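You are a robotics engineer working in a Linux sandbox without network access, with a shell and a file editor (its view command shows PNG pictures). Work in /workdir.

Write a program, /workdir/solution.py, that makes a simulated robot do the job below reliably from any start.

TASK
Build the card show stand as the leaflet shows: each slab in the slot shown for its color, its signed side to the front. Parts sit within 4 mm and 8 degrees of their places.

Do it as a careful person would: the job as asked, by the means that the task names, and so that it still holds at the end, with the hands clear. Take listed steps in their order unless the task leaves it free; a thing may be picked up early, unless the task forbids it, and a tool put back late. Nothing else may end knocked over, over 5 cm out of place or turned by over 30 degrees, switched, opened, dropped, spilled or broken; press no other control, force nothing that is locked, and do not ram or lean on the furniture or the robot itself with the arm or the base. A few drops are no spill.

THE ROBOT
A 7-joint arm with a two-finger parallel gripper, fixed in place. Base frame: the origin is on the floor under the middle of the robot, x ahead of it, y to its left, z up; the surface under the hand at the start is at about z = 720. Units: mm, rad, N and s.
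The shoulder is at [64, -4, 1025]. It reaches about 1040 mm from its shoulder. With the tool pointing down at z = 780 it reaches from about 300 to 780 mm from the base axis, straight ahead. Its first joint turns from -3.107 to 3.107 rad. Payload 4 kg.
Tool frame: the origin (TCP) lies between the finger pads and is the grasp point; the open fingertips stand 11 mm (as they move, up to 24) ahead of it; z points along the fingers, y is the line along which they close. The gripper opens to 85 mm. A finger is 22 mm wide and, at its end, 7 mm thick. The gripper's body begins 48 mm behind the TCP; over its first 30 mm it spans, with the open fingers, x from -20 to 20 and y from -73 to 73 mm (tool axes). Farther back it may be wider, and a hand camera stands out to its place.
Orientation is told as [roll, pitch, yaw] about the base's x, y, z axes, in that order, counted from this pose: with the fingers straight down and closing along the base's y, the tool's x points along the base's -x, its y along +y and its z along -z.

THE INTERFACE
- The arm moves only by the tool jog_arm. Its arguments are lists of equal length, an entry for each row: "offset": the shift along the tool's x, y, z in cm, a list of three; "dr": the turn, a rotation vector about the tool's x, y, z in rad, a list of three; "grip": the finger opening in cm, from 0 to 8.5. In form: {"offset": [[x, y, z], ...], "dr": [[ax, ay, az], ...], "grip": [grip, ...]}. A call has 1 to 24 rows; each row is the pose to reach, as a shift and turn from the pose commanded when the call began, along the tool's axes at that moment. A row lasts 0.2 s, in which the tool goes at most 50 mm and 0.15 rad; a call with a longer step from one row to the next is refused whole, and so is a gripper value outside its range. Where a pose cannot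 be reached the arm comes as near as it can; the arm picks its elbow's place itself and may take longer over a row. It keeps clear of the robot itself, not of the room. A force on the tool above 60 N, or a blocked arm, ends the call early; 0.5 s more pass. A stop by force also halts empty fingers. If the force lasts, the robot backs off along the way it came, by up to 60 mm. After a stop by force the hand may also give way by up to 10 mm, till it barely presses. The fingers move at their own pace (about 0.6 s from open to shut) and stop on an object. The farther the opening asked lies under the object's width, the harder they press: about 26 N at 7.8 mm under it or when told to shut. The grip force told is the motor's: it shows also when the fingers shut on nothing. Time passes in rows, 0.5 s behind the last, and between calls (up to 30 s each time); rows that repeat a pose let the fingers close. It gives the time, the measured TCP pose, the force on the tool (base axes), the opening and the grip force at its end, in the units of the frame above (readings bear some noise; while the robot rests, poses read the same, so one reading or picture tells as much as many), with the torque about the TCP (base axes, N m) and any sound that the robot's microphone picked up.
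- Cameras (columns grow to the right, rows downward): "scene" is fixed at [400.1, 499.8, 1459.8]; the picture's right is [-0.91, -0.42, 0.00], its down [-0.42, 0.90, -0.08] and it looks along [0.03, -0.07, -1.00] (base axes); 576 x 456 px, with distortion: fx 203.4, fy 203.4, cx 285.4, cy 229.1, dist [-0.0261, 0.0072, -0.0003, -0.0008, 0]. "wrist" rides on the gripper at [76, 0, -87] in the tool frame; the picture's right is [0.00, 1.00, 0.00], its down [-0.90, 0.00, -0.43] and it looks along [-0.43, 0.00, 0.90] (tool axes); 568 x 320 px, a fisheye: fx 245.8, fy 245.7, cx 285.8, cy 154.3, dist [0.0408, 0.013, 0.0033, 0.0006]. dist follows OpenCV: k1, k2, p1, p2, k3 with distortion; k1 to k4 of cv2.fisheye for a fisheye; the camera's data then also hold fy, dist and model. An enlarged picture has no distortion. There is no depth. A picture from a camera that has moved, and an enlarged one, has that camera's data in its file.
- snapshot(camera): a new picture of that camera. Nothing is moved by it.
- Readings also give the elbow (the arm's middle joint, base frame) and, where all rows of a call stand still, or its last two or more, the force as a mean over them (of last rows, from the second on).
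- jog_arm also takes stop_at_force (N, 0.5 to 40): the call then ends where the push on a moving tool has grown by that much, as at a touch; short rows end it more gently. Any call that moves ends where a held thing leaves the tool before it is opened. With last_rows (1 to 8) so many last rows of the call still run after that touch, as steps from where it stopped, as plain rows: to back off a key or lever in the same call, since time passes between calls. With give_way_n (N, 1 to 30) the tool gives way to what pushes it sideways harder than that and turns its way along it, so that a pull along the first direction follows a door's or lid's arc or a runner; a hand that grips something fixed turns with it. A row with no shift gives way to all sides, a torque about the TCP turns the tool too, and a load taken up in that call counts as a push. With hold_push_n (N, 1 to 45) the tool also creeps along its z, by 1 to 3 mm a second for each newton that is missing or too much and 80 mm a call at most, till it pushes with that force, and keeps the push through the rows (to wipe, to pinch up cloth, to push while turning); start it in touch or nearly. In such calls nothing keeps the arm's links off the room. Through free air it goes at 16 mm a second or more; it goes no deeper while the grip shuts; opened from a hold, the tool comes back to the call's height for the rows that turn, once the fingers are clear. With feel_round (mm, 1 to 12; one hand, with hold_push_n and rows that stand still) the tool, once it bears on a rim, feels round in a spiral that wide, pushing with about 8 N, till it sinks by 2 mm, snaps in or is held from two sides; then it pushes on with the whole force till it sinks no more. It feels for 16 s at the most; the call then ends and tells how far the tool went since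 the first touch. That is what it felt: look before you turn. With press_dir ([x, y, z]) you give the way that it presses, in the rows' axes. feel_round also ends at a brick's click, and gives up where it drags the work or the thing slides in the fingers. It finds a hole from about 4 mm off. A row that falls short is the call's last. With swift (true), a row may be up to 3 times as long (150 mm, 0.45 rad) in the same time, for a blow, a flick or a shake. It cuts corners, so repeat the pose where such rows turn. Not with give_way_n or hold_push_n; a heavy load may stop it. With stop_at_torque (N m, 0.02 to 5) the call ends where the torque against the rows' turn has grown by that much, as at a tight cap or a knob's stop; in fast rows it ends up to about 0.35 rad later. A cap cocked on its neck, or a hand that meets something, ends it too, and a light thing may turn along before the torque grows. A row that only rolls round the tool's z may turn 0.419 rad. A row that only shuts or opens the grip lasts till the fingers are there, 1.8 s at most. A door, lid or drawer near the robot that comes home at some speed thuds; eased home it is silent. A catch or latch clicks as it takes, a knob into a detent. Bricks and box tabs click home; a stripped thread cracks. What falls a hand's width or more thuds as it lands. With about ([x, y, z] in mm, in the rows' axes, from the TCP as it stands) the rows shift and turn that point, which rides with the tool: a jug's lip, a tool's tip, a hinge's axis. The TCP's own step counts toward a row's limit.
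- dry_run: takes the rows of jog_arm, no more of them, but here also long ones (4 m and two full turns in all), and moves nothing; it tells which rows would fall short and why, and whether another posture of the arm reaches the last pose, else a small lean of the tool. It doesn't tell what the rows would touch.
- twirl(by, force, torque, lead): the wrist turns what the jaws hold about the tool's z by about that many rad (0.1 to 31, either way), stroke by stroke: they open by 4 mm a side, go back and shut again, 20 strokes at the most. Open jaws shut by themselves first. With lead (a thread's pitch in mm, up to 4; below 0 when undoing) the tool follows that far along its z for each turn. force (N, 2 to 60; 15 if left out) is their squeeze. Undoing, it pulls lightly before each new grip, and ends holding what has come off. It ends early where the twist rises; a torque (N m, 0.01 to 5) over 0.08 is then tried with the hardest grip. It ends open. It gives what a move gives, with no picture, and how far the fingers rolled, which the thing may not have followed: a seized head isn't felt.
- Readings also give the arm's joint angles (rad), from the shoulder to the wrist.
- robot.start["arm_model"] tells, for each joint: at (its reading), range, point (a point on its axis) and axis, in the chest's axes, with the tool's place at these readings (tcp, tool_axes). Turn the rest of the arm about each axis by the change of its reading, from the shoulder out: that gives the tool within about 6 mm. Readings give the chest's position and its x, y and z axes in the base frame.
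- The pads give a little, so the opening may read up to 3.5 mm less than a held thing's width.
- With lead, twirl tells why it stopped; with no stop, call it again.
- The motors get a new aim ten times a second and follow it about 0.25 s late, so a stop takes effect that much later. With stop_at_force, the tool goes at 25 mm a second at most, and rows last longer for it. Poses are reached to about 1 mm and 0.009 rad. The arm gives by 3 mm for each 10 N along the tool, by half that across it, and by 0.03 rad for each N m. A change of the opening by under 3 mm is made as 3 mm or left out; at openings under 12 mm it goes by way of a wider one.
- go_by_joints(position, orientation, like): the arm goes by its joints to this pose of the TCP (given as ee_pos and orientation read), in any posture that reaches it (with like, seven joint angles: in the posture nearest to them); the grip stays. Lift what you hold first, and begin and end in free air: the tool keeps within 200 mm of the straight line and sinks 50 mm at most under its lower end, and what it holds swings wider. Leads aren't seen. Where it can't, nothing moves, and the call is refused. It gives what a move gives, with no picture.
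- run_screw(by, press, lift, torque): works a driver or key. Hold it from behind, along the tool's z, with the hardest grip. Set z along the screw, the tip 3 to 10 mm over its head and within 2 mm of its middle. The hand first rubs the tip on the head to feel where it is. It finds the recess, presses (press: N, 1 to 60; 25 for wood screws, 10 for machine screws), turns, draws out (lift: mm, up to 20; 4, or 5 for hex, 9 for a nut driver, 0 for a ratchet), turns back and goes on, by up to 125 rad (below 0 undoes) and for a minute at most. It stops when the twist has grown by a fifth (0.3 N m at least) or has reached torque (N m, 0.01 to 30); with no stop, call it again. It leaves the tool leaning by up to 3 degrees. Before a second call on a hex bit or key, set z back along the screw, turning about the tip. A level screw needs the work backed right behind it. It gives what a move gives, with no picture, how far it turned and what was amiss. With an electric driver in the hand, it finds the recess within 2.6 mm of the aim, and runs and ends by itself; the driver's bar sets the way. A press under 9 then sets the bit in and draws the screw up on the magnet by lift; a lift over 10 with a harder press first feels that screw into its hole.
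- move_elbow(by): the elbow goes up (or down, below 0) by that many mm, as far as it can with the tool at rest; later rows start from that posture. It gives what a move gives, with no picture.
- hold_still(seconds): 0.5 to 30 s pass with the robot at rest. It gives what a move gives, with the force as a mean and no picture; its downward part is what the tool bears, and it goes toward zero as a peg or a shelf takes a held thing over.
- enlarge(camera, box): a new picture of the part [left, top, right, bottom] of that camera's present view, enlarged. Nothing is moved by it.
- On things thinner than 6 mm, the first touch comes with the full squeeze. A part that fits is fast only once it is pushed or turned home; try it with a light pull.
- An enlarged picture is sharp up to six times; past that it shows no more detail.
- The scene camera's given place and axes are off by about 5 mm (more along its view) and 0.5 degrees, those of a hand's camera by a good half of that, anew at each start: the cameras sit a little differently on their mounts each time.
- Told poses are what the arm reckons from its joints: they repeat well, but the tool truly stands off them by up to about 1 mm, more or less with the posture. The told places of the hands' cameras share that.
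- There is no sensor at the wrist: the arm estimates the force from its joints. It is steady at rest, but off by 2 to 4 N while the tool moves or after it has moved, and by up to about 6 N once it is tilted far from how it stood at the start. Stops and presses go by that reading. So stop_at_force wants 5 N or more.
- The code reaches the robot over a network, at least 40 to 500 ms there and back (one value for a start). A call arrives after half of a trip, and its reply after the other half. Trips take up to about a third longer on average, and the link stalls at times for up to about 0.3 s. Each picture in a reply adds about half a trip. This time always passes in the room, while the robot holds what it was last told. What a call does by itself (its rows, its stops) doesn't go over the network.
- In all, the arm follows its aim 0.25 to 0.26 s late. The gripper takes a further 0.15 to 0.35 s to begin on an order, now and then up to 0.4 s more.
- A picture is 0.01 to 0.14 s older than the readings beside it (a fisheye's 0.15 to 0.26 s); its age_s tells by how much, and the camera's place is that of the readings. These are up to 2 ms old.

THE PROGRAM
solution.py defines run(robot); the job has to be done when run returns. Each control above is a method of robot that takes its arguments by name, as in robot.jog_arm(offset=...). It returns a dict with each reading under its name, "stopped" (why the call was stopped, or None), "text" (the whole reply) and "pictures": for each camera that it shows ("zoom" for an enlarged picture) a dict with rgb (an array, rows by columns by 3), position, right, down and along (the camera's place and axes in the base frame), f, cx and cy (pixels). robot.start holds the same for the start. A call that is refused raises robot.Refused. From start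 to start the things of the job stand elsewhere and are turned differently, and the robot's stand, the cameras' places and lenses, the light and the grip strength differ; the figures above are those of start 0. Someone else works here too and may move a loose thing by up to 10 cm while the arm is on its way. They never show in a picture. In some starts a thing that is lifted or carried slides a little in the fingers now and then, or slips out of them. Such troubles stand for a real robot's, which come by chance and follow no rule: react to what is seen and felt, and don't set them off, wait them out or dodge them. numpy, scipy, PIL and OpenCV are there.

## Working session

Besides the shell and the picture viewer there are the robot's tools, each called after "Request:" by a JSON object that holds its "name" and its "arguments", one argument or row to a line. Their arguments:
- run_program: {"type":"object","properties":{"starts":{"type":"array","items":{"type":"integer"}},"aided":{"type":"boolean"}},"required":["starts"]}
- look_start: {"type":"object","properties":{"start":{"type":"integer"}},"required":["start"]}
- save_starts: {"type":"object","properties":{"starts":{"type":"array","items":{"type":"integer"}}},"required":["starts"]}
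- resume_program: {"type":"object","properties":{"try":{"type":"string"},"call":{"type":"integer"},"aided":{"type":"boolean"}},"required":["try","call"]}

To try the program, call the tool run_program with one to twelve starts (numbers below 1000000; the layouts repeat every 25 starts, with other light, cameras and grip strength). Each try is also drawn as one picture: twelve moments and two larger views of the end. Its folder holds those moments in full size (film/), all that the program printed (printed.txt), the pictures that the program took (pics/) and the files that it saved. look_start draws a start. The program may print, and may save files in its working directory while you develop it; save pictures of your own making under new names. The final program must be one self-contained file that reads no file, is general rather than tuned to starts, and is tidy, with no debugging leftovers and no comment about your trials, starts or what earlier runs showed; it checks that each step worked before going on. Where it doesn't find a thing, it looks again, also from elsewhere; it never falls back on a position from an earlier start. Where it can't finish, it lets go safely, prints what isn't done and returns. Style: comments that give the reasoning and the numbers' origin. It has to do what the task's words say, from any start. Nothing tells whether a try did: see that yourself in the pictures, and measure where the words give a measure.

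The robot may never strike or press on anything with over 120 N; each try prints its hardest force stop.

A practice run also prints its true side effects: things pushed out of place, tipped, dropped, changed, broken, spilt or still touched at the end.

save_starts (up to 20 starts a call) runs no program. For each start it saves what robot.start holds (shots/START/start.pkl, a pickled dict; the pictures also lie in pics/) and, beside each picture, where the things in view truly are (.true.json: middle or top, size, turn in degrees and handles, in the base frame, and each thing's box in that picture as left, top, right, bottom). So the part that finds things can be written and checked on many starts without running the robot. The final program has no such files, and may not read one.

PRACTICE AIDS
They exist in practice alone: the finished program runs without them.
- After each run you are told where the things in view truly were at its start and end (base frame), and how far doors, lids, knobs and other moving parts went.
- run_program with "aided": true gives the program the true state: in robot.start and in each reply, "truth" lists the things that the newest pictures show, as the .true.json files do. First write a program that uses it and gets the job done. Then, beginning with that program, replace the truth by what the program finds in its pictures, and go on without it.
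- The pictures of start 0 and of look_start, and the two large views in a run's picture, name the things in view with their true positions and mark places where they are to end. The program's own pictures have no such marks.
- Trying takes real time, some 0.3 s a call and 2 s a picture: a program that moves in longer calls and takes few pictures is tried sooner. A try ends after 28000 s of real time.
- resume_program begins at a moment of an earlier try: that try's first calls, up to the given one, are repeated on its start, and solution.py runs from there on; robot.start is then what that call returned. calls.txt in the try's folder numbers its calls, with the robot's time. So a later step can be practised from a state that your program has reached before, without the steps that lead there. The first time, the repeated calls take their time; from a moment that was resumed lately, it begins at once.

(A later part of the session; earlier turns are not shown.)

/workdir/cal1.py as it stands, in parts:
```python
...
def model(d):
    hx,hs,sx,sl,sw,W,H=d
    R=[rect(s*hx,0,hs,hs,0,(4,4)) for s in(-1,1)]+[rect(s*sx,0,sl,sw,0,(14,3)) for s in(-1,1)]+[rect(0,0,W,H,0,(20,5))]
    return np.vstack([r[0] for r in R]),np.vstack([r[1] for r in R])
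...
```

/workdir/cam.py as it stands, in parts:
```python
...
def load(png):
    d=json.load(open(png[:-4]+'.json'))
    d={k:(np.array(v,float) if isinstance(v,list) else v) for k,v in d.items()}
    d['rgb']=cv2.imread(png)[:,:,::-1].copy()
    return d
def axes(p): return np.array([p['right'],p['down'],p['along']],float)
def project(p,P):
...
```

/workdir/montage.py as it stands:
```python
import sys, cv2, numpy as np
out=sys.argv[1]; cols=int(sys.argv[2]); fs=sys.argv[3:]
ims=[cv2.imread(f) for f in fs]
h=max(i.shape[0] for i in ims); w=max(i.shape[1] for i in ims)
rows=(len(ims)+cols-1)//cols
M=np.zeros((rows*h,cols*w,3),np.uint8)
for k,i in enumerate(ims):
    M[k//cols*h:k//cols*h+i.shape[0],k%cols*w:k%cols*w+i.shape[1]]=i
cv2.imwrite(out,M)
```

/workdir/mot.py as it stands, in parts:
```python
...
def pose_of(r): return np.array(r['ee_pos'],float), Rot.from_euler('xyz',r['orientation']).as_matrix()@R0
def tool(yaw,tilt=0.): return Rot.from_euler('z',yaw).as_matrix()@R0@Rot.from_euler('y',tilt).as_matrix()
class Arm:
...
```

View /workdir/pics/m.png

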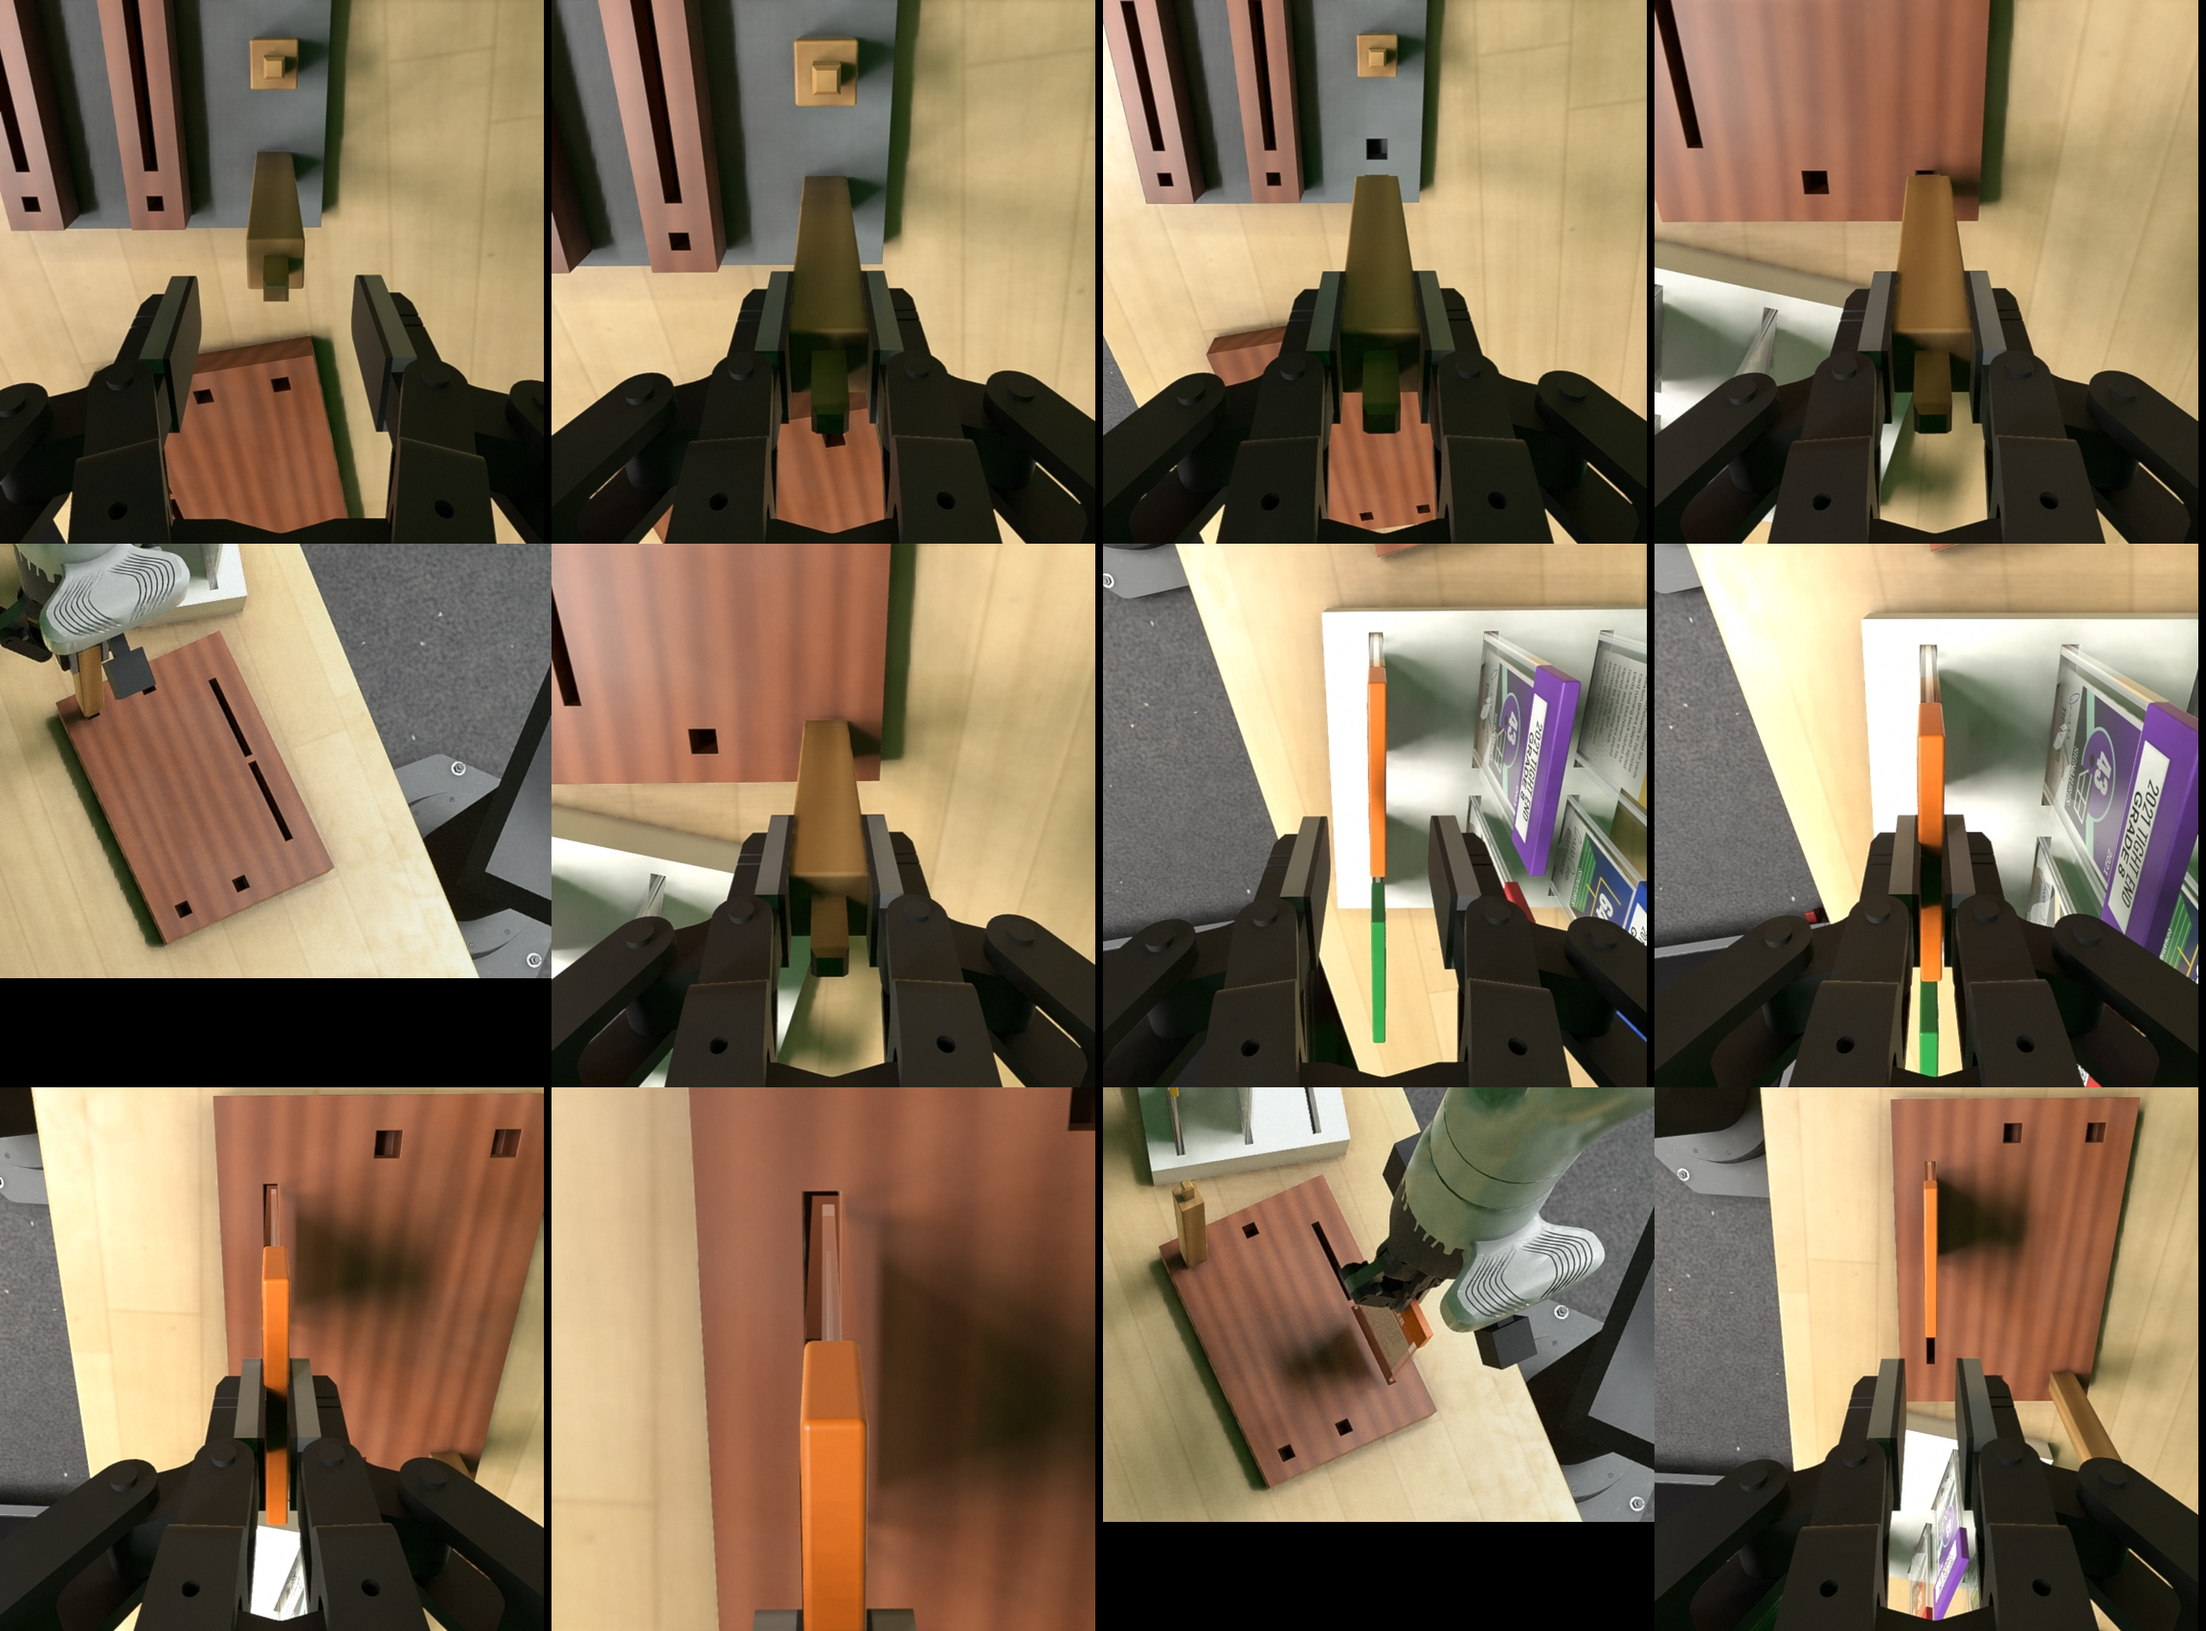

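```bash
cd /workdir; (cat cam.py mot.py; cat <<'E'
def run(robot):
    p,R=pose_of(robot.start); S={'p':p,'R':R}
    def go(p,R,step=40,hold=1,tag='',**kw):
        d=S['R'].T@(np.array(p,float)-S['p']); w=Rot.from_matrix(S['R'].T@R).as_rotvec()
        n=int(max(1,np.ceil(np.linalg.norm(d)/step),np.ceil(np.linalg.norm(w)/0.14)))
        f=list(np.arange(1,n+1)/n)+[1]*hold
        r=robot.jog_arm(offset=[list(d*k/10) for k in f],dr=[list(w*k) for k in f],grip=[3]*len(f),**kw)
        S['p']=np.array(p,float);S['R']=R; rep(r,tag)
    def rep(r,tag):
        p1,R1=pose_of(r)
        print(tag,np.round(p1-S['p'],1),np.round(1e3*Rot.from_matrix(R1@S['R'].T).as_rotvec(),0),r['force'],r['time'])
    P=np.array([440,250,900.]); R=tool(-0.7)
    go(P,R,tag='big')
    for i in range(2): rep(robot.hold_still(seconds=1),'hold')
    for i in range(2): go(P,R,tag='zero')
    for i in range(6): go(P+[0.2*(i+1),0,0],R,tag='x+.2')
    for i in range(3): go(P+[0,0,-1-i],R,tag='z-1')
    for i in range(3):
        go(P+[0,0,20],R,tag='up'); go(P,R,tag='down',step=5)
    for i in range(3):
        go(P+[0,0,20],R,tag='up'); go(P,R,tag='downF',step=5,stop_at_force=8)
    for i in range(6): go(P+[0,0,-3*(i+1)],R,tag='z-3',hold=0)
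    t=time.time()
    r=robot.go_by_joints(position=[600,100,1000],orientation=[0,0,-3.0],like=[0.17,0.5,0,1.2,0,1.4,0]); print(r['text'],time.time()-t)
    r=robot.move_elbow(by=-40); print(r['joint angles'],r['elbow'],r['ee_pos'])
    r=robot.move_elbow(by=80); print(r['joint angles'],r['elbow'],r['ee_pos'])
    print(robot.dry_run(offset=[[0,0,5],[30,0,5]],dr=[[0,0,0]]*2,grip=[3,3]))
E
) > solution.py
```

```text
(no output)
```

Request:
{"name": "run_program", "arguments": {
  "starts": [0]
}}

```text
start 0: the program ran to its end; ended at 52 s after 36 calls; force stops 0; side effects: none; picture: runs/008_start0/film.png
truly, at the start (base frame, mm): display base middle [441.0, 252.0, 732.0], turned -41.0 degrees; short post middle [263.0, 536.0, 766.0], turned -52.0 degrees; short post middle [226.0, 583.0, 766.0], turned -52.0 degrees; slotted rail middle [139.0, 478.0, 751.0], turned -52.0 degrees; tall post middle [299.0, 488.0, 799.0], turned -52.0 degrees; tall post middle [189.0, 631.0, 799.0], turned -52.0 degrees; slotted rail middle [193.0, 520.0, 751.0], turned -52.0 degrees; autograph slab middle [635.0, -11.0, 794.0], turned -56.0 degrees; autograph slab middle [631.0, 111.0, 794.0], turned 124.0 degrees; autograph slab middle [581.0, -47.0, 794.0], turned 124.0 degrees; autograph slab middle [689.0, 25.0, 794.0], turned -56.0 degrees; autograph slab middle [523.0, 39.0, 794.0], turned -56.0 degrees; autograph slab middle [577.0, 75.0, 794.0], turned -56.0 degrees; foam block middle [192.0, 519.0, 730.0], turned -52.0 degrees
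truly, at the end (base frame, mm): display base middle [441.0, 252.0, 732.0], turned -41.0 degrees; short post middle [263.0, 536.0, 766.0], turned -52.0 degrees; short post middle [226.0, 583.0, 766.0], turned -52.0 degrees; slotted rail middle [139.0, 478.0, 751.0], turned -52.0 degrees; tall post middle [299.0, 488.0, 799.0], turned -52.0 degrees; tall post middle [189.0, 631.0, 799.0], turned -52.0 degrees; slotted rail middle [193.0, 520.0, 751.0], turned -52.0 degrees; autograph slab middle [635.0, -11.0, 794.0], turned -56.0 degrees; autograph slab middle [631.0, 111.0, 794.0], turned 124.0 degrees; autograph slab middle [581.0, -47.0, 794.0], turned 124.0 degrees; autograph slab middle [689.0, 25.0, 794.0], turned -56.0 degrees; autograph slab middle [523.0, 39.0, 794.0], turned -56.0 degrees; autograph slab middle [577.0, 75.0, 794.0], turned -56.0 degrees; sorting block middle [606.0, 32.0, 734.0], turned -56.0 degrees
] [1.1, -0.2, -0.4] 7.5
x+.2 [-0.1 -0.4 -0.2] [ 0.  0. -2.] [1.1, -0.2, -0.4] 8.6
x+.2 [-0.3 -0.4 -0.2] [ 0.  0. -2.] [1.2, -0.1, -0.4] 9.8
x+.2 [-0.5 -0.4 -0.2] [ 0.  0. -2.] [1.1, -0.2, -0.4] 10.9
x+.2 [-0.7 -0.4 -0.2] [ 0.  0. -2.] [1.1, -0.3, -0.4] 12.0
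x+.2 [ 0.2  0.1 -0.3] [ 0.  0. -2.] [0.7, 0.2, 0.7] 13.1
x+.2 [ 0.  -0.8 -0.3] [ 0.  0. -2.] [1.1, 0.4, 1.2] 14.2
z-1 [ 0.3 -0.3 -0.3] [ 0.  0. -2.] [0.6, 0.0, 0.3] 15.3
z-1 [ 0.  -0.5 -0.6] [ 0.  0. -2.] [0.9, -0.3, 1.1] 16.4
z-1 [ 0.1 -0.4 -0.4] [ 0.  0. -2.] [0.6, -0.4, 0.9] 17.5
up [-0.1 -0.3  0.3] [ 2. -1. -2.] [1.1, -1.1, 0.8] 18.6
down [-0.3 -0.2 -0.1] [ 0.  0. -2.] [0.5, -0.2, -0.1] 20.3
up [ 0.2 -0.6  0.3] [ 2. -1. -2.] [0.8, -0.1, -0.2] 21.5
down [ 0.2 -0.5  0.2] [ 0.  0. -2.] [1.3, -0.8, 0.3] 23.2
up [-0.2 -0.8 -0.3] [ 0.  0. -2.] [-0.2, 0.0, -0.2] 24.4
down [ 0.4 -0.5  0.2] [ 0.  0. -2.] [0.1, -0.5, 0.6] 26.1
up [-0.1 -0.9  0.4] [ 0.  0. -2.] [0.9, -1.1, 0.4] 27.2
downF [ 0.2 -0.4  0.1] [ 0.  0. -2.] [-0.5, -0.5, 0.8] 28.9
up [-0.2 -0.7  0.3] [ 0.  0. -2.] [-0.6, -0.2, -0.2] 30.0
downF [ 0.2 -0.4  0.1] [ 0.  0. -2.] [0.6, -0.7, 1.0] 31.7
up [-0.3 -0.6 -0.2] [ 0.  0. -2.] [1.0, -0.3, 0.7] 32.8
downF [ 0.5 -0.6 -0.4] [ 0.  0. -2.] [0.4, -0.7, 0.7] 34.5
z-3 [-0.3 -0.8 -0.4] [ 0.  0. -2.] [1.0, -0.6, 0.7] 35.6
z-3 [ 0.4 -0.7 -0.3] [ 0.  0. -2.] [0.7, -0.6, 1.4] 36.5
z-3 [ 0.4 -0.5  0.1] [ 0.  0. -2.] [0.8, -0.8, 0.6] 37.4
z-3 [ 0.8 -0.3 -0.3] [ 0.  0. -2.] [0.7, -1.1, 0.7] 38.3
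z-3 [ 0.5 -0.6  0.5] [ 0.  0. -2.] [0.7, -0.6, 0.2] 39.2
z-3 [-0.4 -0.7  0.4] [ 0.  0. -2.] [0.8, -0.9, 0.5] 40.1
time: 46.6
ee_pos: [600.2, 99.9, 999.6]
orientation: [-0.003, 0.002, -3.002]
force: [0.5, -0.2, 0.4]
torque: [-0.06, 0.07, -0.15]
width: 30.0
grasp_force: 0.0
joint angles: [0.194, 0.607, 0.03, 1.159, -0.021, 1.374, -0.024]
elbow: [297.0, 41.2, 1369.8]
chest position: [-0.0, 0.0, 1024.9]
chest axes: [[1.0, 0.0, 0.0], [0.0, 1.0, 0.0], [0.0, 0.0, 1.0]] 6.921470880508423
[0.63, 0.723, 0.937, 1.182, -0.569, 1.492, 0.356] [293.1, 160.1, 1336.9] [600.0, 100.1, 999.3]
[0.234, 0.607, 0.106, 1.161, -0.066, 1.375, 0.007] [294.9, 51.0, 1370.1] [600.2, 100.0, 999.8]
{'stopped': None, 'text': 'would fall short: row 2 (row 2: joint 4 at its end (1 is at the shoulder); short by 151.0 mm and 0.0 rad; no clear posture reaches the last pose from here)', 'would fall short': 'row 2 (row 2: joint 4 at its end (1 is at the shoulder); short by 151.0 mm and 0.0 rad; no clear posture reaches the last pose from here)', 'pictures': {}}
```

```bash
cd /workdir; head -30 runs/008_start0/printed.txt
```

```text
big [ 0.5 -0.8 -0.6] [ 0.  0. -4.] [1.2, -0.3, -0.4] 1.9
hold [ 0.1 -0.4 -0.2] [ 0.  0. -2.] [1.2, -0.2, -0.4] 3.6
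hold [ 0.1 -0.4 -0.2] [ 0.  0. -2.] [1.2, -0.2, -0.4] 5.3
zero [ 0.1 -0.4 -0.2] [ 0.  0. -2.] [1.2, -0.1, -0.4] 6.4
zero [ 0.  -0.4 -0.2] [ 0.  0. -2.] [1.1, -0.2, -0.4] 7.5
x+.2 [-0.1 -0.4 -0.2] [ 0.  0. -2.] [1.1, -0.2, -0.4] 8.6
x+.2 [-0.3 -0.4 -0.2] [ 0.  0. -2.] [1.2, -0.1, -0.4] 9.8
x+.2 [-0.5 -0.4 -0.2] [ 0.  0. -2.] [1.1, -0.2, -0.4] 10.9
x+.2 [-0.7 -0.4 -0.2] [ 0.  0. -2.] [1.1, -0.3, -0.4] 12.0
x+.2 [ 0.2  0.1 -0.3] [ 0.  0. -2.] [0.7, 0.2, 0.7] 13.1
x+.2 [ 0.  -0.8 -0.3] [ 0.  0. -2.] [1.1, 0.4, 1.2] 14.2
z-1 [ 0.3 -0.3 -0.3] [ 0.  0. -2.] [0.6, 0.0, 0.3] 15.3
z-1 [ 0.  -0.5 -0.6] [ 0.  0. -2.] [0.9, -0.3, 1.1] 16.4
z-1 [ 0.1 -0.4 -0.4] [ 0.  0. -2.] [0.6, -0.4, 0.9] 17.5
up [-0.1 -0.3  0.3] [ 2. -1. -2.] [1.1, -1.1, 0.8] 18.6
down [-0.3 -0.2 -0.1] [ 0.  0. -2.] [0.5, -0.2, -0.1] 20.3
up [ 0.2 -0.6  0.3] [ 2. -1. -2.] [0.8, -0.1, -0.2] 21.5
down [ 0.2 -0.5  0.2] [ 0.  0. -2.] [1.3, -0.8, 0.3] 23.2
up [-0.2 -0.8 -0.3] [ 0.  0. -2.] [-0.2, 0.0, -0.2] 24.4
down [ 0.4 -0.5  0.2] [ 0.  0. -2.] [0.1, -0.5, 0.6] 26.1
up [-0.1 -0.9  0.4] [ 0.  0. -2.] [0.9, -1.1, 0.4] 27.2
downF [ 0.2 -0.4  0.1] [ 0.  0. -2.] [-0.5, -0.5, 0.8] 28.9
up [-0.2 -0.7  0.3] [ 0.  0. -2.] [-0.6, -0.2, -0.2] 30.0
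downF [ 0.2 -0.4  0.1] [ 0.  0. -2.] [0.6, -0.7, 1.0] 31.7
up [-0.3 -0.6 -0.2] [ 0.  0. -2.] [1.0, -0.3, 0.7] 32.8
downF [ 0.5 -0.6 -0.4] [ 0.  0. -2.] [0.4, -0.7, 0.7] 34.5
z-3 [-0.3 -0.8 -0.4] [ 0.  0. -2.] [1.0, -0.6, 0.7] 35.6
z-3 [ 0.4 -0.7 -0.3] [ 0.  0. -2.] [0.7, -0.6, 1.4] 36.5
z-3 [ 0.4 -0.5  0.1] [ 0.  0. -2.] [0.8, -0.8, 0.6] 37.4
z-3 [ 0.8 -0.3 -0.3] [ 0.  0. -2.] [0.7, -1.1, 0.7] 38.3
```

```bash
cd /workdir; (cat cam.py mot.py; cat <<'E'
def run(robot):
    p,R=pose_of(robot.start); S={'p':p,'R':R}
    def go(p,R,step=40,hold=1,tag='',grip=3,**kw):
        d=S['R'].T@(np.array(p,float)-S['p']); w=Rot.from_matrix(S['R'].T@R).as_rotvec()
        n=int(max(1,np.ceil(np.linalg.norm(d)/step),np.ceil(np.linalg.norm(w)/0.14)))
        f=list(np.arange(1,n+1)/n)+[1]*hold
        r=robot.jog_arm(offset=[list(d*k/10) for k in f],dr=[list(w*k) for k in f],grip=[grip]*len(f),**kw)
        S['p']=np.array(p,float);S['R']=R; rep(r,tag)
    def rep(r,tag):
        p1,R1=pose_of(r)
        print(tag,np.round(p1-S['p'],1),np.round(1e3*Rot.from_matrix(R1@S['R'].T).as_rotvec(),0),r['time'])
    rx=lambda a:Rot.from_euler('x',a).as_matrix()
    P=np.array([440,250,1000.]); R=rx(.1)@tool(-0.7,.3)
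    go(P,R,tag='big',hold=3)
    for i in range(1): rep(robot.hold_still(seconds=1),'hold')
    for i in range(5): go(P,rx(.002*(i+1))@R,tag='rx+2')
    for i in range(3): go(P,rx(.01-.005*(i+1))@R,tag='rx-5')
    for i in range(3):
        go(P+[30*i,50,20],tool(-1.5-i*.5,-.2),tag='away',hold=0); go(P,R,tag='back',hold=3)
    # side views of the gripper
    sc=robot.start['pictures']['scene']
    P=np.array([400,400,1050.]); R=Rot.from_euler('z',0.8).as_matrix()@tool(0,0)@Rot.from_euler('y',-1.5).as_matrix()
    R=tool(-0.8)@Rot.from_euler('x',1.45).as_matrix()
    P=np.array([420,480,1050.])
    R=tool(-2.3,-1.45)
    print(R)
    go(P,R,tag='side',hold=3)
    for g in [0.6,3.0,3.6]:
        go(P,R,grip=g,hold=3)
        uv=project(sc,[P-R[:,2]*70])[0]
        robot.enlarge(camera='scene',box=[int(uv[0]-75),int(uv[1]-60),int(uv[0]+75),int(uv[1]+60)])
    R=R@Rot.from_euler('z',-1.57).as_matrix()
    go(P,R,tag='side',hold=3)
    r=robot.enlarge(camera='scene',box=[int(uv[0]-100),int(uv[1]-100),int(uv[0]+100),int(uv[1]+60)])
    print(P,R.tolist())
E
) > solution.py
```

```text
(no output)
```

Request:
{"name": "run_program", "arguments": {
  "starts": [0]
}}

```text
start 0: the program ran to its end; ended at 46 s after 25 calls; force stops 0; side effects: none; picture: runs/009_start0/film.png
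truly, at the start (base frame, mm): display base middle [441.0, 252.0, 732.0], turned -41.0 degrees; short post middle [263.0, 536.0, 766.0], turned -52.0 degrees; short post middle [226.0, 583.0, 766.0], turned -52.0 degrees; slotted rail middle [139.0, 478.0, 751.0], turned -52.0 degrees; tall post middle [299.0, 488.0, 799.0], turned -52.0 degrees; tall post middle [189.0, 631.0, 799.0], turned -52.0 degrees; slotted rail middle [193.0, 520.0, 751.0], turned -52.0 degrees; autograph slab middle [635.0, -11.0, 794.0], turned -56.0 degrees; autograph slab middle [631.0, 111.0, 794.0], turned 124.0 degrees; autograph slab middle [581.0, -47.0, 794.0], turned 124.0 degrees; autograph slab middle [689.0, 25.0, 794.0], turned -56.0 degrees; autograph slab middle [523.0, 39.0, 794.0], turned -56.0 degrees; autograph slab middle [577.0, 75.0, 794.0], turned -56.0 degrees; foam block middle [192.0, 519.0, 730.0], turned -52.0 degrees
truly, at the end (base frame, mm): display base middle [441.0, 252.0, 732.0], turned -41.0 degrees; short post middle [263.0, 536.0, 766.0], turned -52.0 degrees; short post middle [226.0, 583.0, 766.0], turned -52.0 degrees; slotted rail middle [139.0, 478.0, 751.0], turned -52.0 degrees; tall post middle [299.0, 488.0, 799.0], turned -52.0 degrees; tall post middle [189.0, 631.0, 799.0], turned -52.0 degrees; slotted rail middle [193.0, 520.0, 751.0], turned -52.0 degrees; autograph slab middle [635.0, -11.0, 794.0], turned -56.0 degrees; autograph slab middle [631.0, 111.0, 794.0], turned 124.0 degrees; autograph slab middle [581.0, -47.0, 794.0], turned 124.0 degrees; autograph slab middle [689.0, 25.0, 794.0], turned -56.0 degrees; autograph slab middle [523.0, 39.0, 794.0], turned -56.0 degrees; autograph slab middle [577.0, 75.0, 794.0],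 turned -56.0 degrees; foam block middle [192.0, 519.0, 730.0], turned -52.0 degrees; card show stand leaflet middle [761.0, 495.0, 853.0], turned -45.0 degrees
big [ 0.  -0.4  0.3] [2. 5. 2.] 2.5
hold [-0.1 -0.4  0.4] [1. 4. 2.] 4.2
rx+2 [-0.1 -0.3  0.4] [-1.  4.  2.] 5.3
rx+2 [ 0.  -0.3  0.4] [-3.  4.  2.] 6.4
rx+2 [-0.1 -0.3  0.4] [-5.  4.  2.] 7.5
rx+2 [-0.2 -0.4  0.4] [-3. -5.  1.] 8.6
rx+2 [-0.2 -0.5  0.4] [ 2. -0.  2.] 9.7
rx-5 [-0.1 -0.4  0.5] [ 0. -5.  1.] 10.8
rx-5 [ 0.  -0.3  0.5] [1. 4. 2.] 12.0
rx-5 [ 0.  -0.3  0.5] [-1.  0.  1.] 13.1
away [ 0.5 -0.3  0.6] [-1.  2. -3.] 15.4
back [-0.2  0.   0.2] [-1. -2.  1.] 18.3
away [-0.2  0.4  0. ] [ 2. -3.  0.] 21.2
back [ 0.2 -0.5 -0.1] [1. 1. 0.] 24.7
away [ 0.3 -0.3  0. ] [-1. -2. -3.] 28.2
back [-0.3 -0.2  0.5] [ 1. -2. -0.] 32.3
[[ 0.08028811  0.74570521 -0.66142086]
 [ 0.08985954 -0.66627602 -0.74027125]
 [-0.99271299  0.         -0.12050277]]
side [  11.2 -136.1  -29.7] [1166.   44.  686.] 34.6
 [  11.2 -136.1  -29.8] [1166.   45.  684.] 36.8
 [  11.2 -136.1  -29.8] [1166.   45.  684.] 39.0
 [  11.2 -136.1  -29.8] [1166.   45.  684.] 41.1
side [  11.1 -135.9  -29.9] [1166.   45.  687.] 45.2
[ 420.  480. 1050.] [[-0.745641040174192, 0.08088190524927626, -0.661420861941318], [0.6663473675793719, 0.08932894131490775, -0.7402712516122716], [-0.000790523870855198, -0.9927126762799018, -0.12050276936736658]]
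```

```bash
cd /workdir; python3 montage.py pics/m.png 2 $(ls runs/009_start0/pics/*zoom.png | sed -n '1p;2p')
```

```text
(no output)
```

View /workdir/pics/m.png

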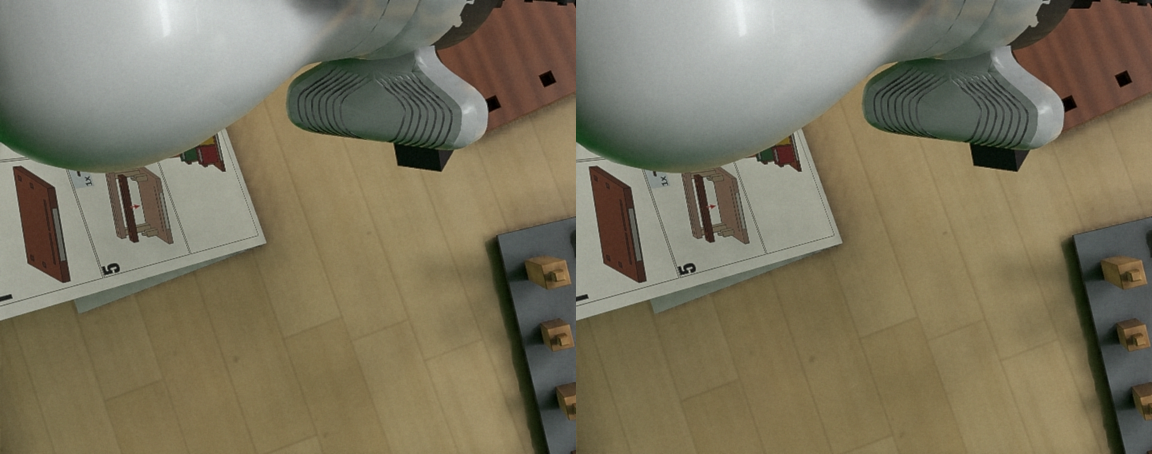

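```bash
mkdir -p /workdir/src; cd /workdir; cat > src/a_geom.py <<'E'
"""Builds the card show stand from its kit, in the order of the leaflet.

Every part is a small box model. The models are laid over the cameras' pictures
to find the parts, to see how they sit in the fingers and to check them once they
are in place; the same boxes tell whether a grasp or a path is clear.
Units are mm, rad and N. A pose is a 4 x 4 matrix.
"""
import itertools

import cv2
import numpy as np
from scipy.ndimage import gaussian_filter1d, map_coordinates
from scipy.spatial.transform import Rotation

# ----------------------------------------------------------------------------
# Poses
# ----------------------------------------------------------------------------
X, Y, Z = np.eye(3)
inv = np.linalg.inv
norm = np.linalg.norm


def frame(at=(0, 0, 0), turn=(0, 0, 0)):
    """The pose with this origin and this rotation vector."""
    pose = np.eye(4)
    pose[:3, :3] = Rotation.from_rotvec(np.array(turn, float)).as_matrix()
    pose[:3, 3] = at
    return pose


def put(pose, points):
    """Points given in a pose's axes, in its parent's axes."""
    return np.asarray(points, float) @ pose[:3, :3].T + pose[:3, 3]


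def shifted(pose, by):
    return frame(by) @ pose


def turned(pose, turn, about):
    """The pose after a turn about a point, both given in the parent's axes."""
    return frame(about, turn) @ frame(-np.asarray(about, float)) @ pose


def turn_of(pose):
    return Rotation.from_matrix(pose[:3, :3]).as_rotvec()


def heading(vector):
    return np.arctan2(vector[1], vector[0])


def wrap(angle):
    return (angle + np.pi) % (2 * np.pi) - np.pi


def unit(vectors):
    return vectors / (norm(vectors, axis=-1, keepdims=True) + 1e-12)


def between(a, b, share):
    """The pose that share of the way from a to b."""
    step = inv(a) @ b
    return a @ frame(step[:3, 3] * share, turn_of(step) * share)


# ----------------------------------------------------------------------------
# Solids made of boxes
# ----------------------------------------------------------------------------
class Solid:
    """A set of boxes, each a pose and three half sizes."""

    def __init__(self, boxes=()):
        self.poses = np.array([b[0] for b in boxes], float).reshape(-1, 4, 4)
        self.halves = np.array([b[1] for b in boxes], float).reshape(-1, 3)
        self._dots = None

    def at(self, pose):
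        moved = Solid(list(zip(pose @ self.poses, self.halves)))
        if self._dots is not None:
            moved._dots = put(pose, self._dots)
        return moved

    def __add__(self, other):
        both = Solid(list(zip(self.poses, self.halves)) + list(zip(other.poses, other.halves)))
        both._dots = np.vstack([self.dots(), other.dots()])
        return both

    def dots(self):
        """Points along all edges: boxes first touch with a corner or an edge."""
        if self._dots is None:
            found = [np.zeros((0, 3))]
            for pose, half in zip(self.poses, self.halves):
                gap = 3.0 if half.min() < 16 else 8.0
                for axis in range(3):
                    count = int(np.ceil(2 * half[axis] / gap)) + 1
                    for signs in itertools.product((-1, 1), repeat=2):
                        line = np.tile(np.insert(signs, axis, 0) * half, (count, 1))
                        line[:, axis] = np.linspace(-half[axis], half[axis], count)
                        found.append(put(pose, line))
            self._dots = np.vstack(found)
        return self._dots

    def local(self, points):
        """The points in every box's own axes: boxes x points x 3."""
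        return (points[None] - self.poses[:, None, :3, 3]) @ self.poses[:, :3, :3]

    def distance(self, points):
        """From each point to the nearest box; below 0 inside."""
        if not len(self.halves) or not len(points):
            return np.full(len(points), np.inf)
        out = np.abs(self.local(points)) - self.halves[:, None]
        return (norm(np.maximum(out, 0), axis=2) + np.minimum(out.max(2), 0)).min(0)

    def near(self, low, high):
        """Those of the boxes that reach into this upright block of space."""
        span = np.einsum("bij,bj->bi", np.abs(self.poses[:, :3, :3]), self.halves)
        middle = self.poses[:, :3, 3]
        keep = np.all((middle + span > low) & (middle - span < high), axis=1)
        return Solid(list(zip(self.poses[keep], self.halves[keep])))

    def gap(self, other, enough=30.0):
        """The clearance between two solids, counted up to `enough`."""
        least = enough
        for a, b in ((self, other), (other, self)):
            dots = a.dots()
            if len(dots):
                b = b.near(dots.min(0) - enough, dots.max(0) + enough)
                for pose, half in zip(b.poses, b.halves):
                    out = np.abs((dots - pose[:3, 3]) @ pose[:3, :3]) - half
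                    out = out[out.max(1) < least] if least > 0 else out[out.max(1) < 0]
                    if len(out):
                        apart = norm(np.maximum(out, 0), axis=1) + np.minimum(out.max(1), 0)
                        least = min(least, apart.min())
        return least

    def hides(self, eye, points, grow=0.0):
        """Which points lie behind a box, seen from the eye."""
        if not len(self.halves) or not len(points):
            return np.zeros(len(points), bool)
        start = self.local(eye[None])
        way = self.local(points) - start + 1e-9
        half = self.halves[:, None] + grow
        a, b = (-half - start) / way, (half - start) / way
        enter, leave = np.minimum(a, b).max(2), np.maximum(a, b).min(2)
        return ((enter < leave) & (enter < 1) & (leave > 0)).any(0)


def box(x, y, z):
    """An upright box from three ranges; a single number stands for +- that much."""
    low, high = np.array([(-r, r) if np.isscalar(r) else r for r in (x, y, z)], float).T
    return frame((low + high) / 2), (high - low) / 2


# ----------------------------------------------------------------------------
# The hand
# ----------------------------------------------------------------------------
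CAMERA_AT = np.array([76.0, 0.0, -87.0])      # in the tool's axes, as specified
CAMERA_ALONG = unit(np.array([-0.43, 0.0, 0.903]))
FULL_OPEN = 85.0


def linkage(width):
    """Fingertip z and the (y, z) of a finger's joints at this opening.

    Each finger rides on a parallelogram. Its link lengths give the specified
    outline: tips 11 mm (open) to 24 mm (shut) ahead of the TCP, y up to 73 mm.
    """
    inward = (FULL_OPEN - width) / 2
    forward = np.sqrt(57.5 ** 2 - (37 - inward) ** 2) - 44
    swing = np.arctan2(37, 44) - np.arctan2(37 - inward, 44 + forward)
    knuckle = (30.6 + 31.7 * np.cos(swing - 0.117), -83.5 + 31.7 * np.sin(swing - 0.117))
    outer = (68.2 - inward, forward - 40.0)
    inner = (50.2 - inward, forward - 33.5)
    return 11.0 + forward, knuckle, outer, inner


def link(a, b, side, half_x, radius):
    """The box round a link from a to b. Its ends are round, so they count half."""
    a, b = np.array([0, side * a[0], a[1]]), np.array([0, side * b[0], b[1]])
    lean = np.arctan2(-(b - a)[1], (b - a)[2])
    return frame((a + b) / 2, X * lean), (half_x, radius, norm(b - a) / 2 + radius / 2)


_hands = {}


def hand(width):
    """The gripper, its camera and the wrist, in the tool's axes."""
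    width = int(round(np.clip(width, 0, FULL_OPEN)))
    if width not in _hands:
        tip, knuckle, outer, inner = linkage(width)
        boxes = [box(20, 34, (-80, -64)), box(38, 40, (-150, -80)), box(46, 46, (-330, -150)),
                 box((30, 100), 22, (-125, -78)), box((30, 85), 58, (-205, -145)),
                 box((-75, -30), 25, (-175, -115))]
        for side in (-1, 1):
            pad = sorted((side * width / 2, side * (width / 2 + 7.5)))
            boxes += [box(11, pad, (tip - 37.5, tip)),
                      link((width / 2 + 7.5, tip - 24), inner, side, 11, 6),
                      link(inner, outer, side, 13.5, 6), link(outer, knuckle, side, 13.5, 6),
                      link(knuckle, (30.6, -83.5), side, 13.5, 6),
                      link(inner, (13.2, -77.5), side, 19.5, 6)]
        _hands[width] = Solid(boxes)
        _hands[width].dots()
    return _hands[width]
E
cat > dev_overlay.py <<'E'
def draw_solid(im,proj,solid,col=(0,255,0),s=1):
    for pose,half in zip(solid.poses,solid.halves):
        C=np.array(list(itertools.product((-1,1),repeat=3)))*half
        for i in range(8):
            for j in range(i):
                if bin(i^j).count('1')==1:
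                    uv=(proj(put(pose,np.linspace(C[i],C[j],8)))+.5)*s-.5
                    if np.abs(uv).max()<1e4: cv2.polylines(im,[np.round(uv*16).astype(np.int32)],False,col,1,cv2.LINE_AA,4)
E
(cat cam.py mot.py; cat <<'E'
import pickle
def run(robot):
    a=Arm(robot); log=[]
    sc=robot.start['pictures']['scene']
    P=np.array([480,420,1000.])
    def pic():
        a.last=robot.hold_still(seconds=0.5)
        uv=project(sc,[P+[0,0,70]])[0]
        r=robot.enlarge(camera='scene',box=[int(uv[0]-75),int(uv[1]-75),int(uv[0]+75),int(uv[1]+50)]); log.append((a.last,r))
    a.go(P,tool(-0.2),grip=0.6); pic()
    a.hand(3.0); pic()
    a.go(P,tool(-1.77)); pic()
    a.go(P,tool(-3.3)); a.hand(8.5); pic()
    a.hand(1.0);  r=robot.enlarge(camera='wrist',box=[136,40,436,320]); log.append((a.last,r))
    a.hand(3.0);  r=robot.enlarge(camera='wrist',box=[136,40,436,320]); log.append((a.last,r))
    pickle.dump(log,open('log.pkl','wb'))
E
) > solution.py
```

```text
(no output)
```

Request:
{"name": "run_program", "arguments": {
  "starts": [5]
}}

```text
start 5: the program ran to its end; ended at 21 s after 17 calls; force stops 0; side effects: none; picture: runs/010_start5/film.png
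truly, at the start (base frame, mm): display base middle [455.0, 338.0, 732.0], turned 163.0 degrees; short post middle [279.0, 594.0, 766.0], turned -43.0 degrees; short post middle [236.0, 635.0, 766.0], turned -43.0 degrees; slotted rail middle [167.0, 517.0, 751.0], turned -43.0 degrees; tall post middle [323.0, 553.0, 799.0], turned -43.0 degrees; tall post middle [192.0, 676.0, 799.0], turned -43.0 degrees; slotted rail middle [213.0, 567.0, 751.0], turned -43.0 degrees; autograph slab middle [687.0, 45.0, 794.0], turned -42.0 degrees; autograph slab middle [653.0, 163.0, 794.0], turned 138.0 degrees; autograph slab middle [644.0, -4.0, 794.0], turned 138.0 degrees; autograph slab middle [731.0, 93.0, 794.0], turned -42.0 degrees; autograph slab middle [566.0, 66.0, 794.0], turned -42.0 degrees; autograph slab middle [610.0, 114.0, 794.0], turned -42.0 degrees; sorting block middle [648.0, 80.0, 734.0], turned -42.0 degrees
truly, at the end (base frame, mm): display base middle [455.0, 338.0, 732.0], turned 163.0 degrees; short post middle [279.0, 594.0, 766.0], turned -43.0 degrees; short post middle [236.0, 635.0, 766.0], turned -43.0 degrees; slotted rail middle [167.0, 517.0, 751.0], turned -43.0 degrees; tall post middle [323.0, 553.0, 799.0], turned -43.0 degrees; tall post middle [192.0, 676.0, 799.0], turned -43.0 degrees; slotted rail middle [213.0, 567.0, 751.0], turned -43.0 degrees; autograph slab middle [687.0, 45.0, 794.0], turned -42.0 degrees; autograph slab middle [653.0, 163.0, 794.0], turned 138.0 degrees; autograph slab middle [644.0, -4.0, 794.0], turned 138.0 degrees; autograph slab middle [731.0, 93.0, 794.0], turned -42.0 degrees; autograph slab middle [566.0, 66.0, 794.0], turned -42.0 degrees; autograph slab middle [610.0, 114.0, 794.0],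 turned -42.0 degrees; card show stand leaflet middle [738.0, 670.0, 853.0], turned -35.0 degrees; foam block middle [212.0, 566.0, 730.0], turned -43.0 degrees
go [ 480.  420. 1000.] err [-0.5  0.  -0.5] [-0.001   0.0053  0.    ] F [0.4, -1.8, -0.7] w 5.1 None [] q [0.658, 0.754, -0.298, 0.92, 0.201, 1.496, 2.046] 1.4 1.8
grip 3.0 30.3 0.1 [0.3, -2.0, -0.7] [479.5, 420.1, 999.6] 4.7
go [ 480.  420. 1000.] err [0.5 0.  0.5] [-0.0047 -0.0031  0.002 ] F [-0.4, -1.4, 0.9] w 30.3 None [] q [0.806, 0.731, 0.052, 0.929, -0.03, 1.484, 0.607] 2.7 9.3
go [ 480.  420. 1000.] err [ 0.  -0.2  0.1] [ 0.0064 -0.0041 -0.0022] F [-1.0, -1.7, -0.9] w 30.3 None [] q [0.935, 0.731, 0.354, 0.956, -0.236, 1.48, -0.808] 2.4 13.7
grip 8.5 85.3 0.1 [-1.0, -1.3, -0.7] [479.9, 420.0, 999.8] 15.8
grip 1.0 9.2 0.1 [-1.1, -1.3, -0.8] [479.9, 420.0, 999.8] 18.8
grip 3.0 30.3 0.0 [-1.0, -1.4, -0.6] [479.9, 420.0, 999.8] 20.5
```

```bash
cd /workdir; cat > t1.py <<'E'
exec(open('src/a_geom.py').read()); exec(open('dev_overlay.py').read())
import cam,pickle
L=pickle.load(open('runs/010_start5/log.pkl','rb'))
ims=[]
for r,z in L:
    p=z['pictures']['zoom']; T=np.eye(4); T[:3,3]=r['ee_pos']; T[:3,:3]=Rotation.from_euler('xyz',r['orientation']).as_matrix()@np.diag([-1,1,-1])
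    im=(255*(p['rgb'][:,:,::-1]/255)**.5).astype(np.uint8).copy()
    h=hand(r['width'])
    if len(ims)>3: h=Solid(list(zip(h.poses,h.halves))[6:]+list(zip(h.poses,h.halves))[:1])
    draw_solid(im,lambda P:cam.project(p,P),h.at(T),(0,0,255))
    cv2.imwrite(f'pics/t{len(ims)}.png',im); ims.append(im)
E
python3 t1.py; python3 montage.py pics/m.png 3 pics/t[0-5].png
```

```text
(no output)
```

View /workdir/pics/m.png

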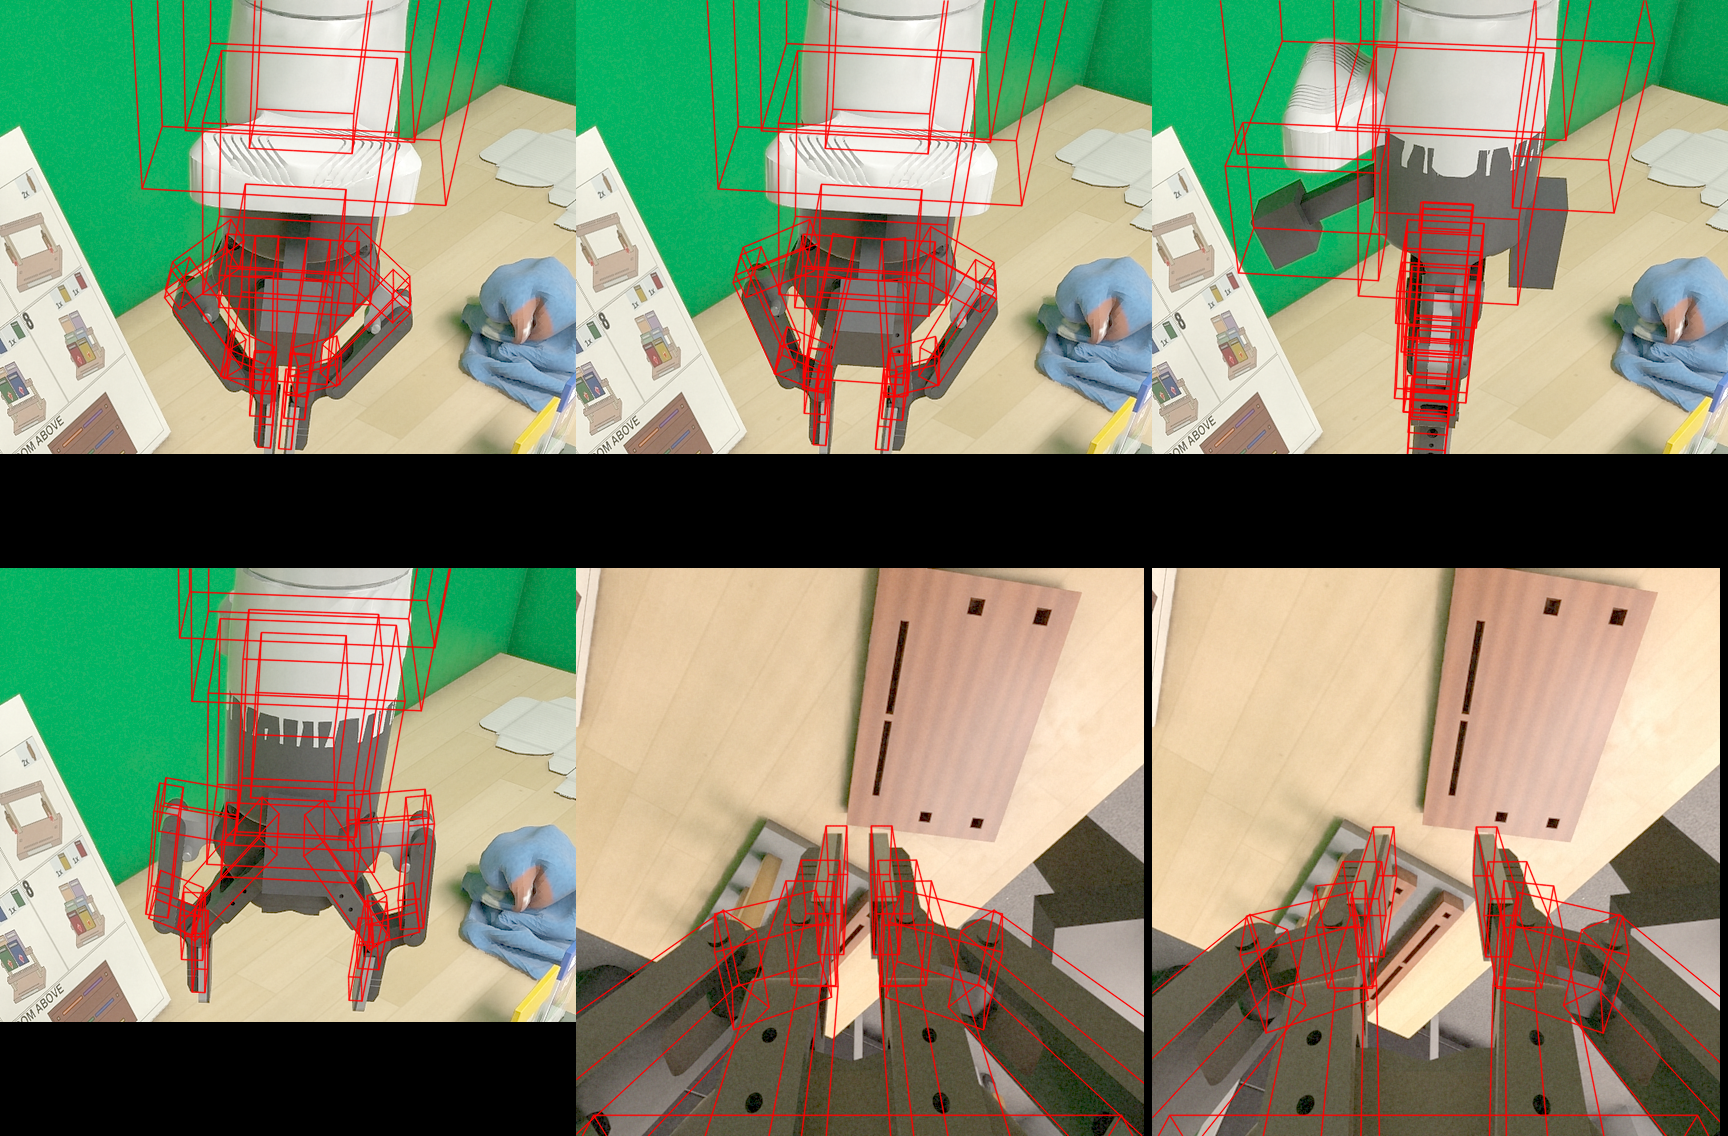

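```bash
cd /workdir; (cat cam.py mot.py; cat <<'E'
import pickle
def run(robot):
    a=Arm(robot); log=[]
    sc=robot.start['pictures']['scene']
    P=np.array([450,400,1000.])
    d=P+[0,0,40]-sc['position']; yaw=np.arctan2(d[1],d[0]); el=np.arctan2(-d[2],np.hypot(d[0],d[1]))
    def pic(m=45):
        a.last=robot.hold_still(seconds=0.5)
        p,R=pose_of(a.last)
        uv=project(sc,[p-R[:,2]*55])[0]
        r=robot.enlarge(camera='scene',box=[int(uv[0]-m),int(uv[1]-m),int(uv[0]+m),int(uv[1]+m)]); log.append((a.last,r))
    a.go(P,tool(-1.7),grip=0.65)
    a.go(P,tool(yaw-np.pi,-el)); pic()
    a.hand(3.0); pic()
    a.go(P,tool(yaw-np.pi,-el)@Rot.from_euler('z',-np.pi/2).as_matrix()); pic(60)
    pickle.dump(log,open('log.pkl','wb'))
E
) > solution.py
```

```text
(no output)
```

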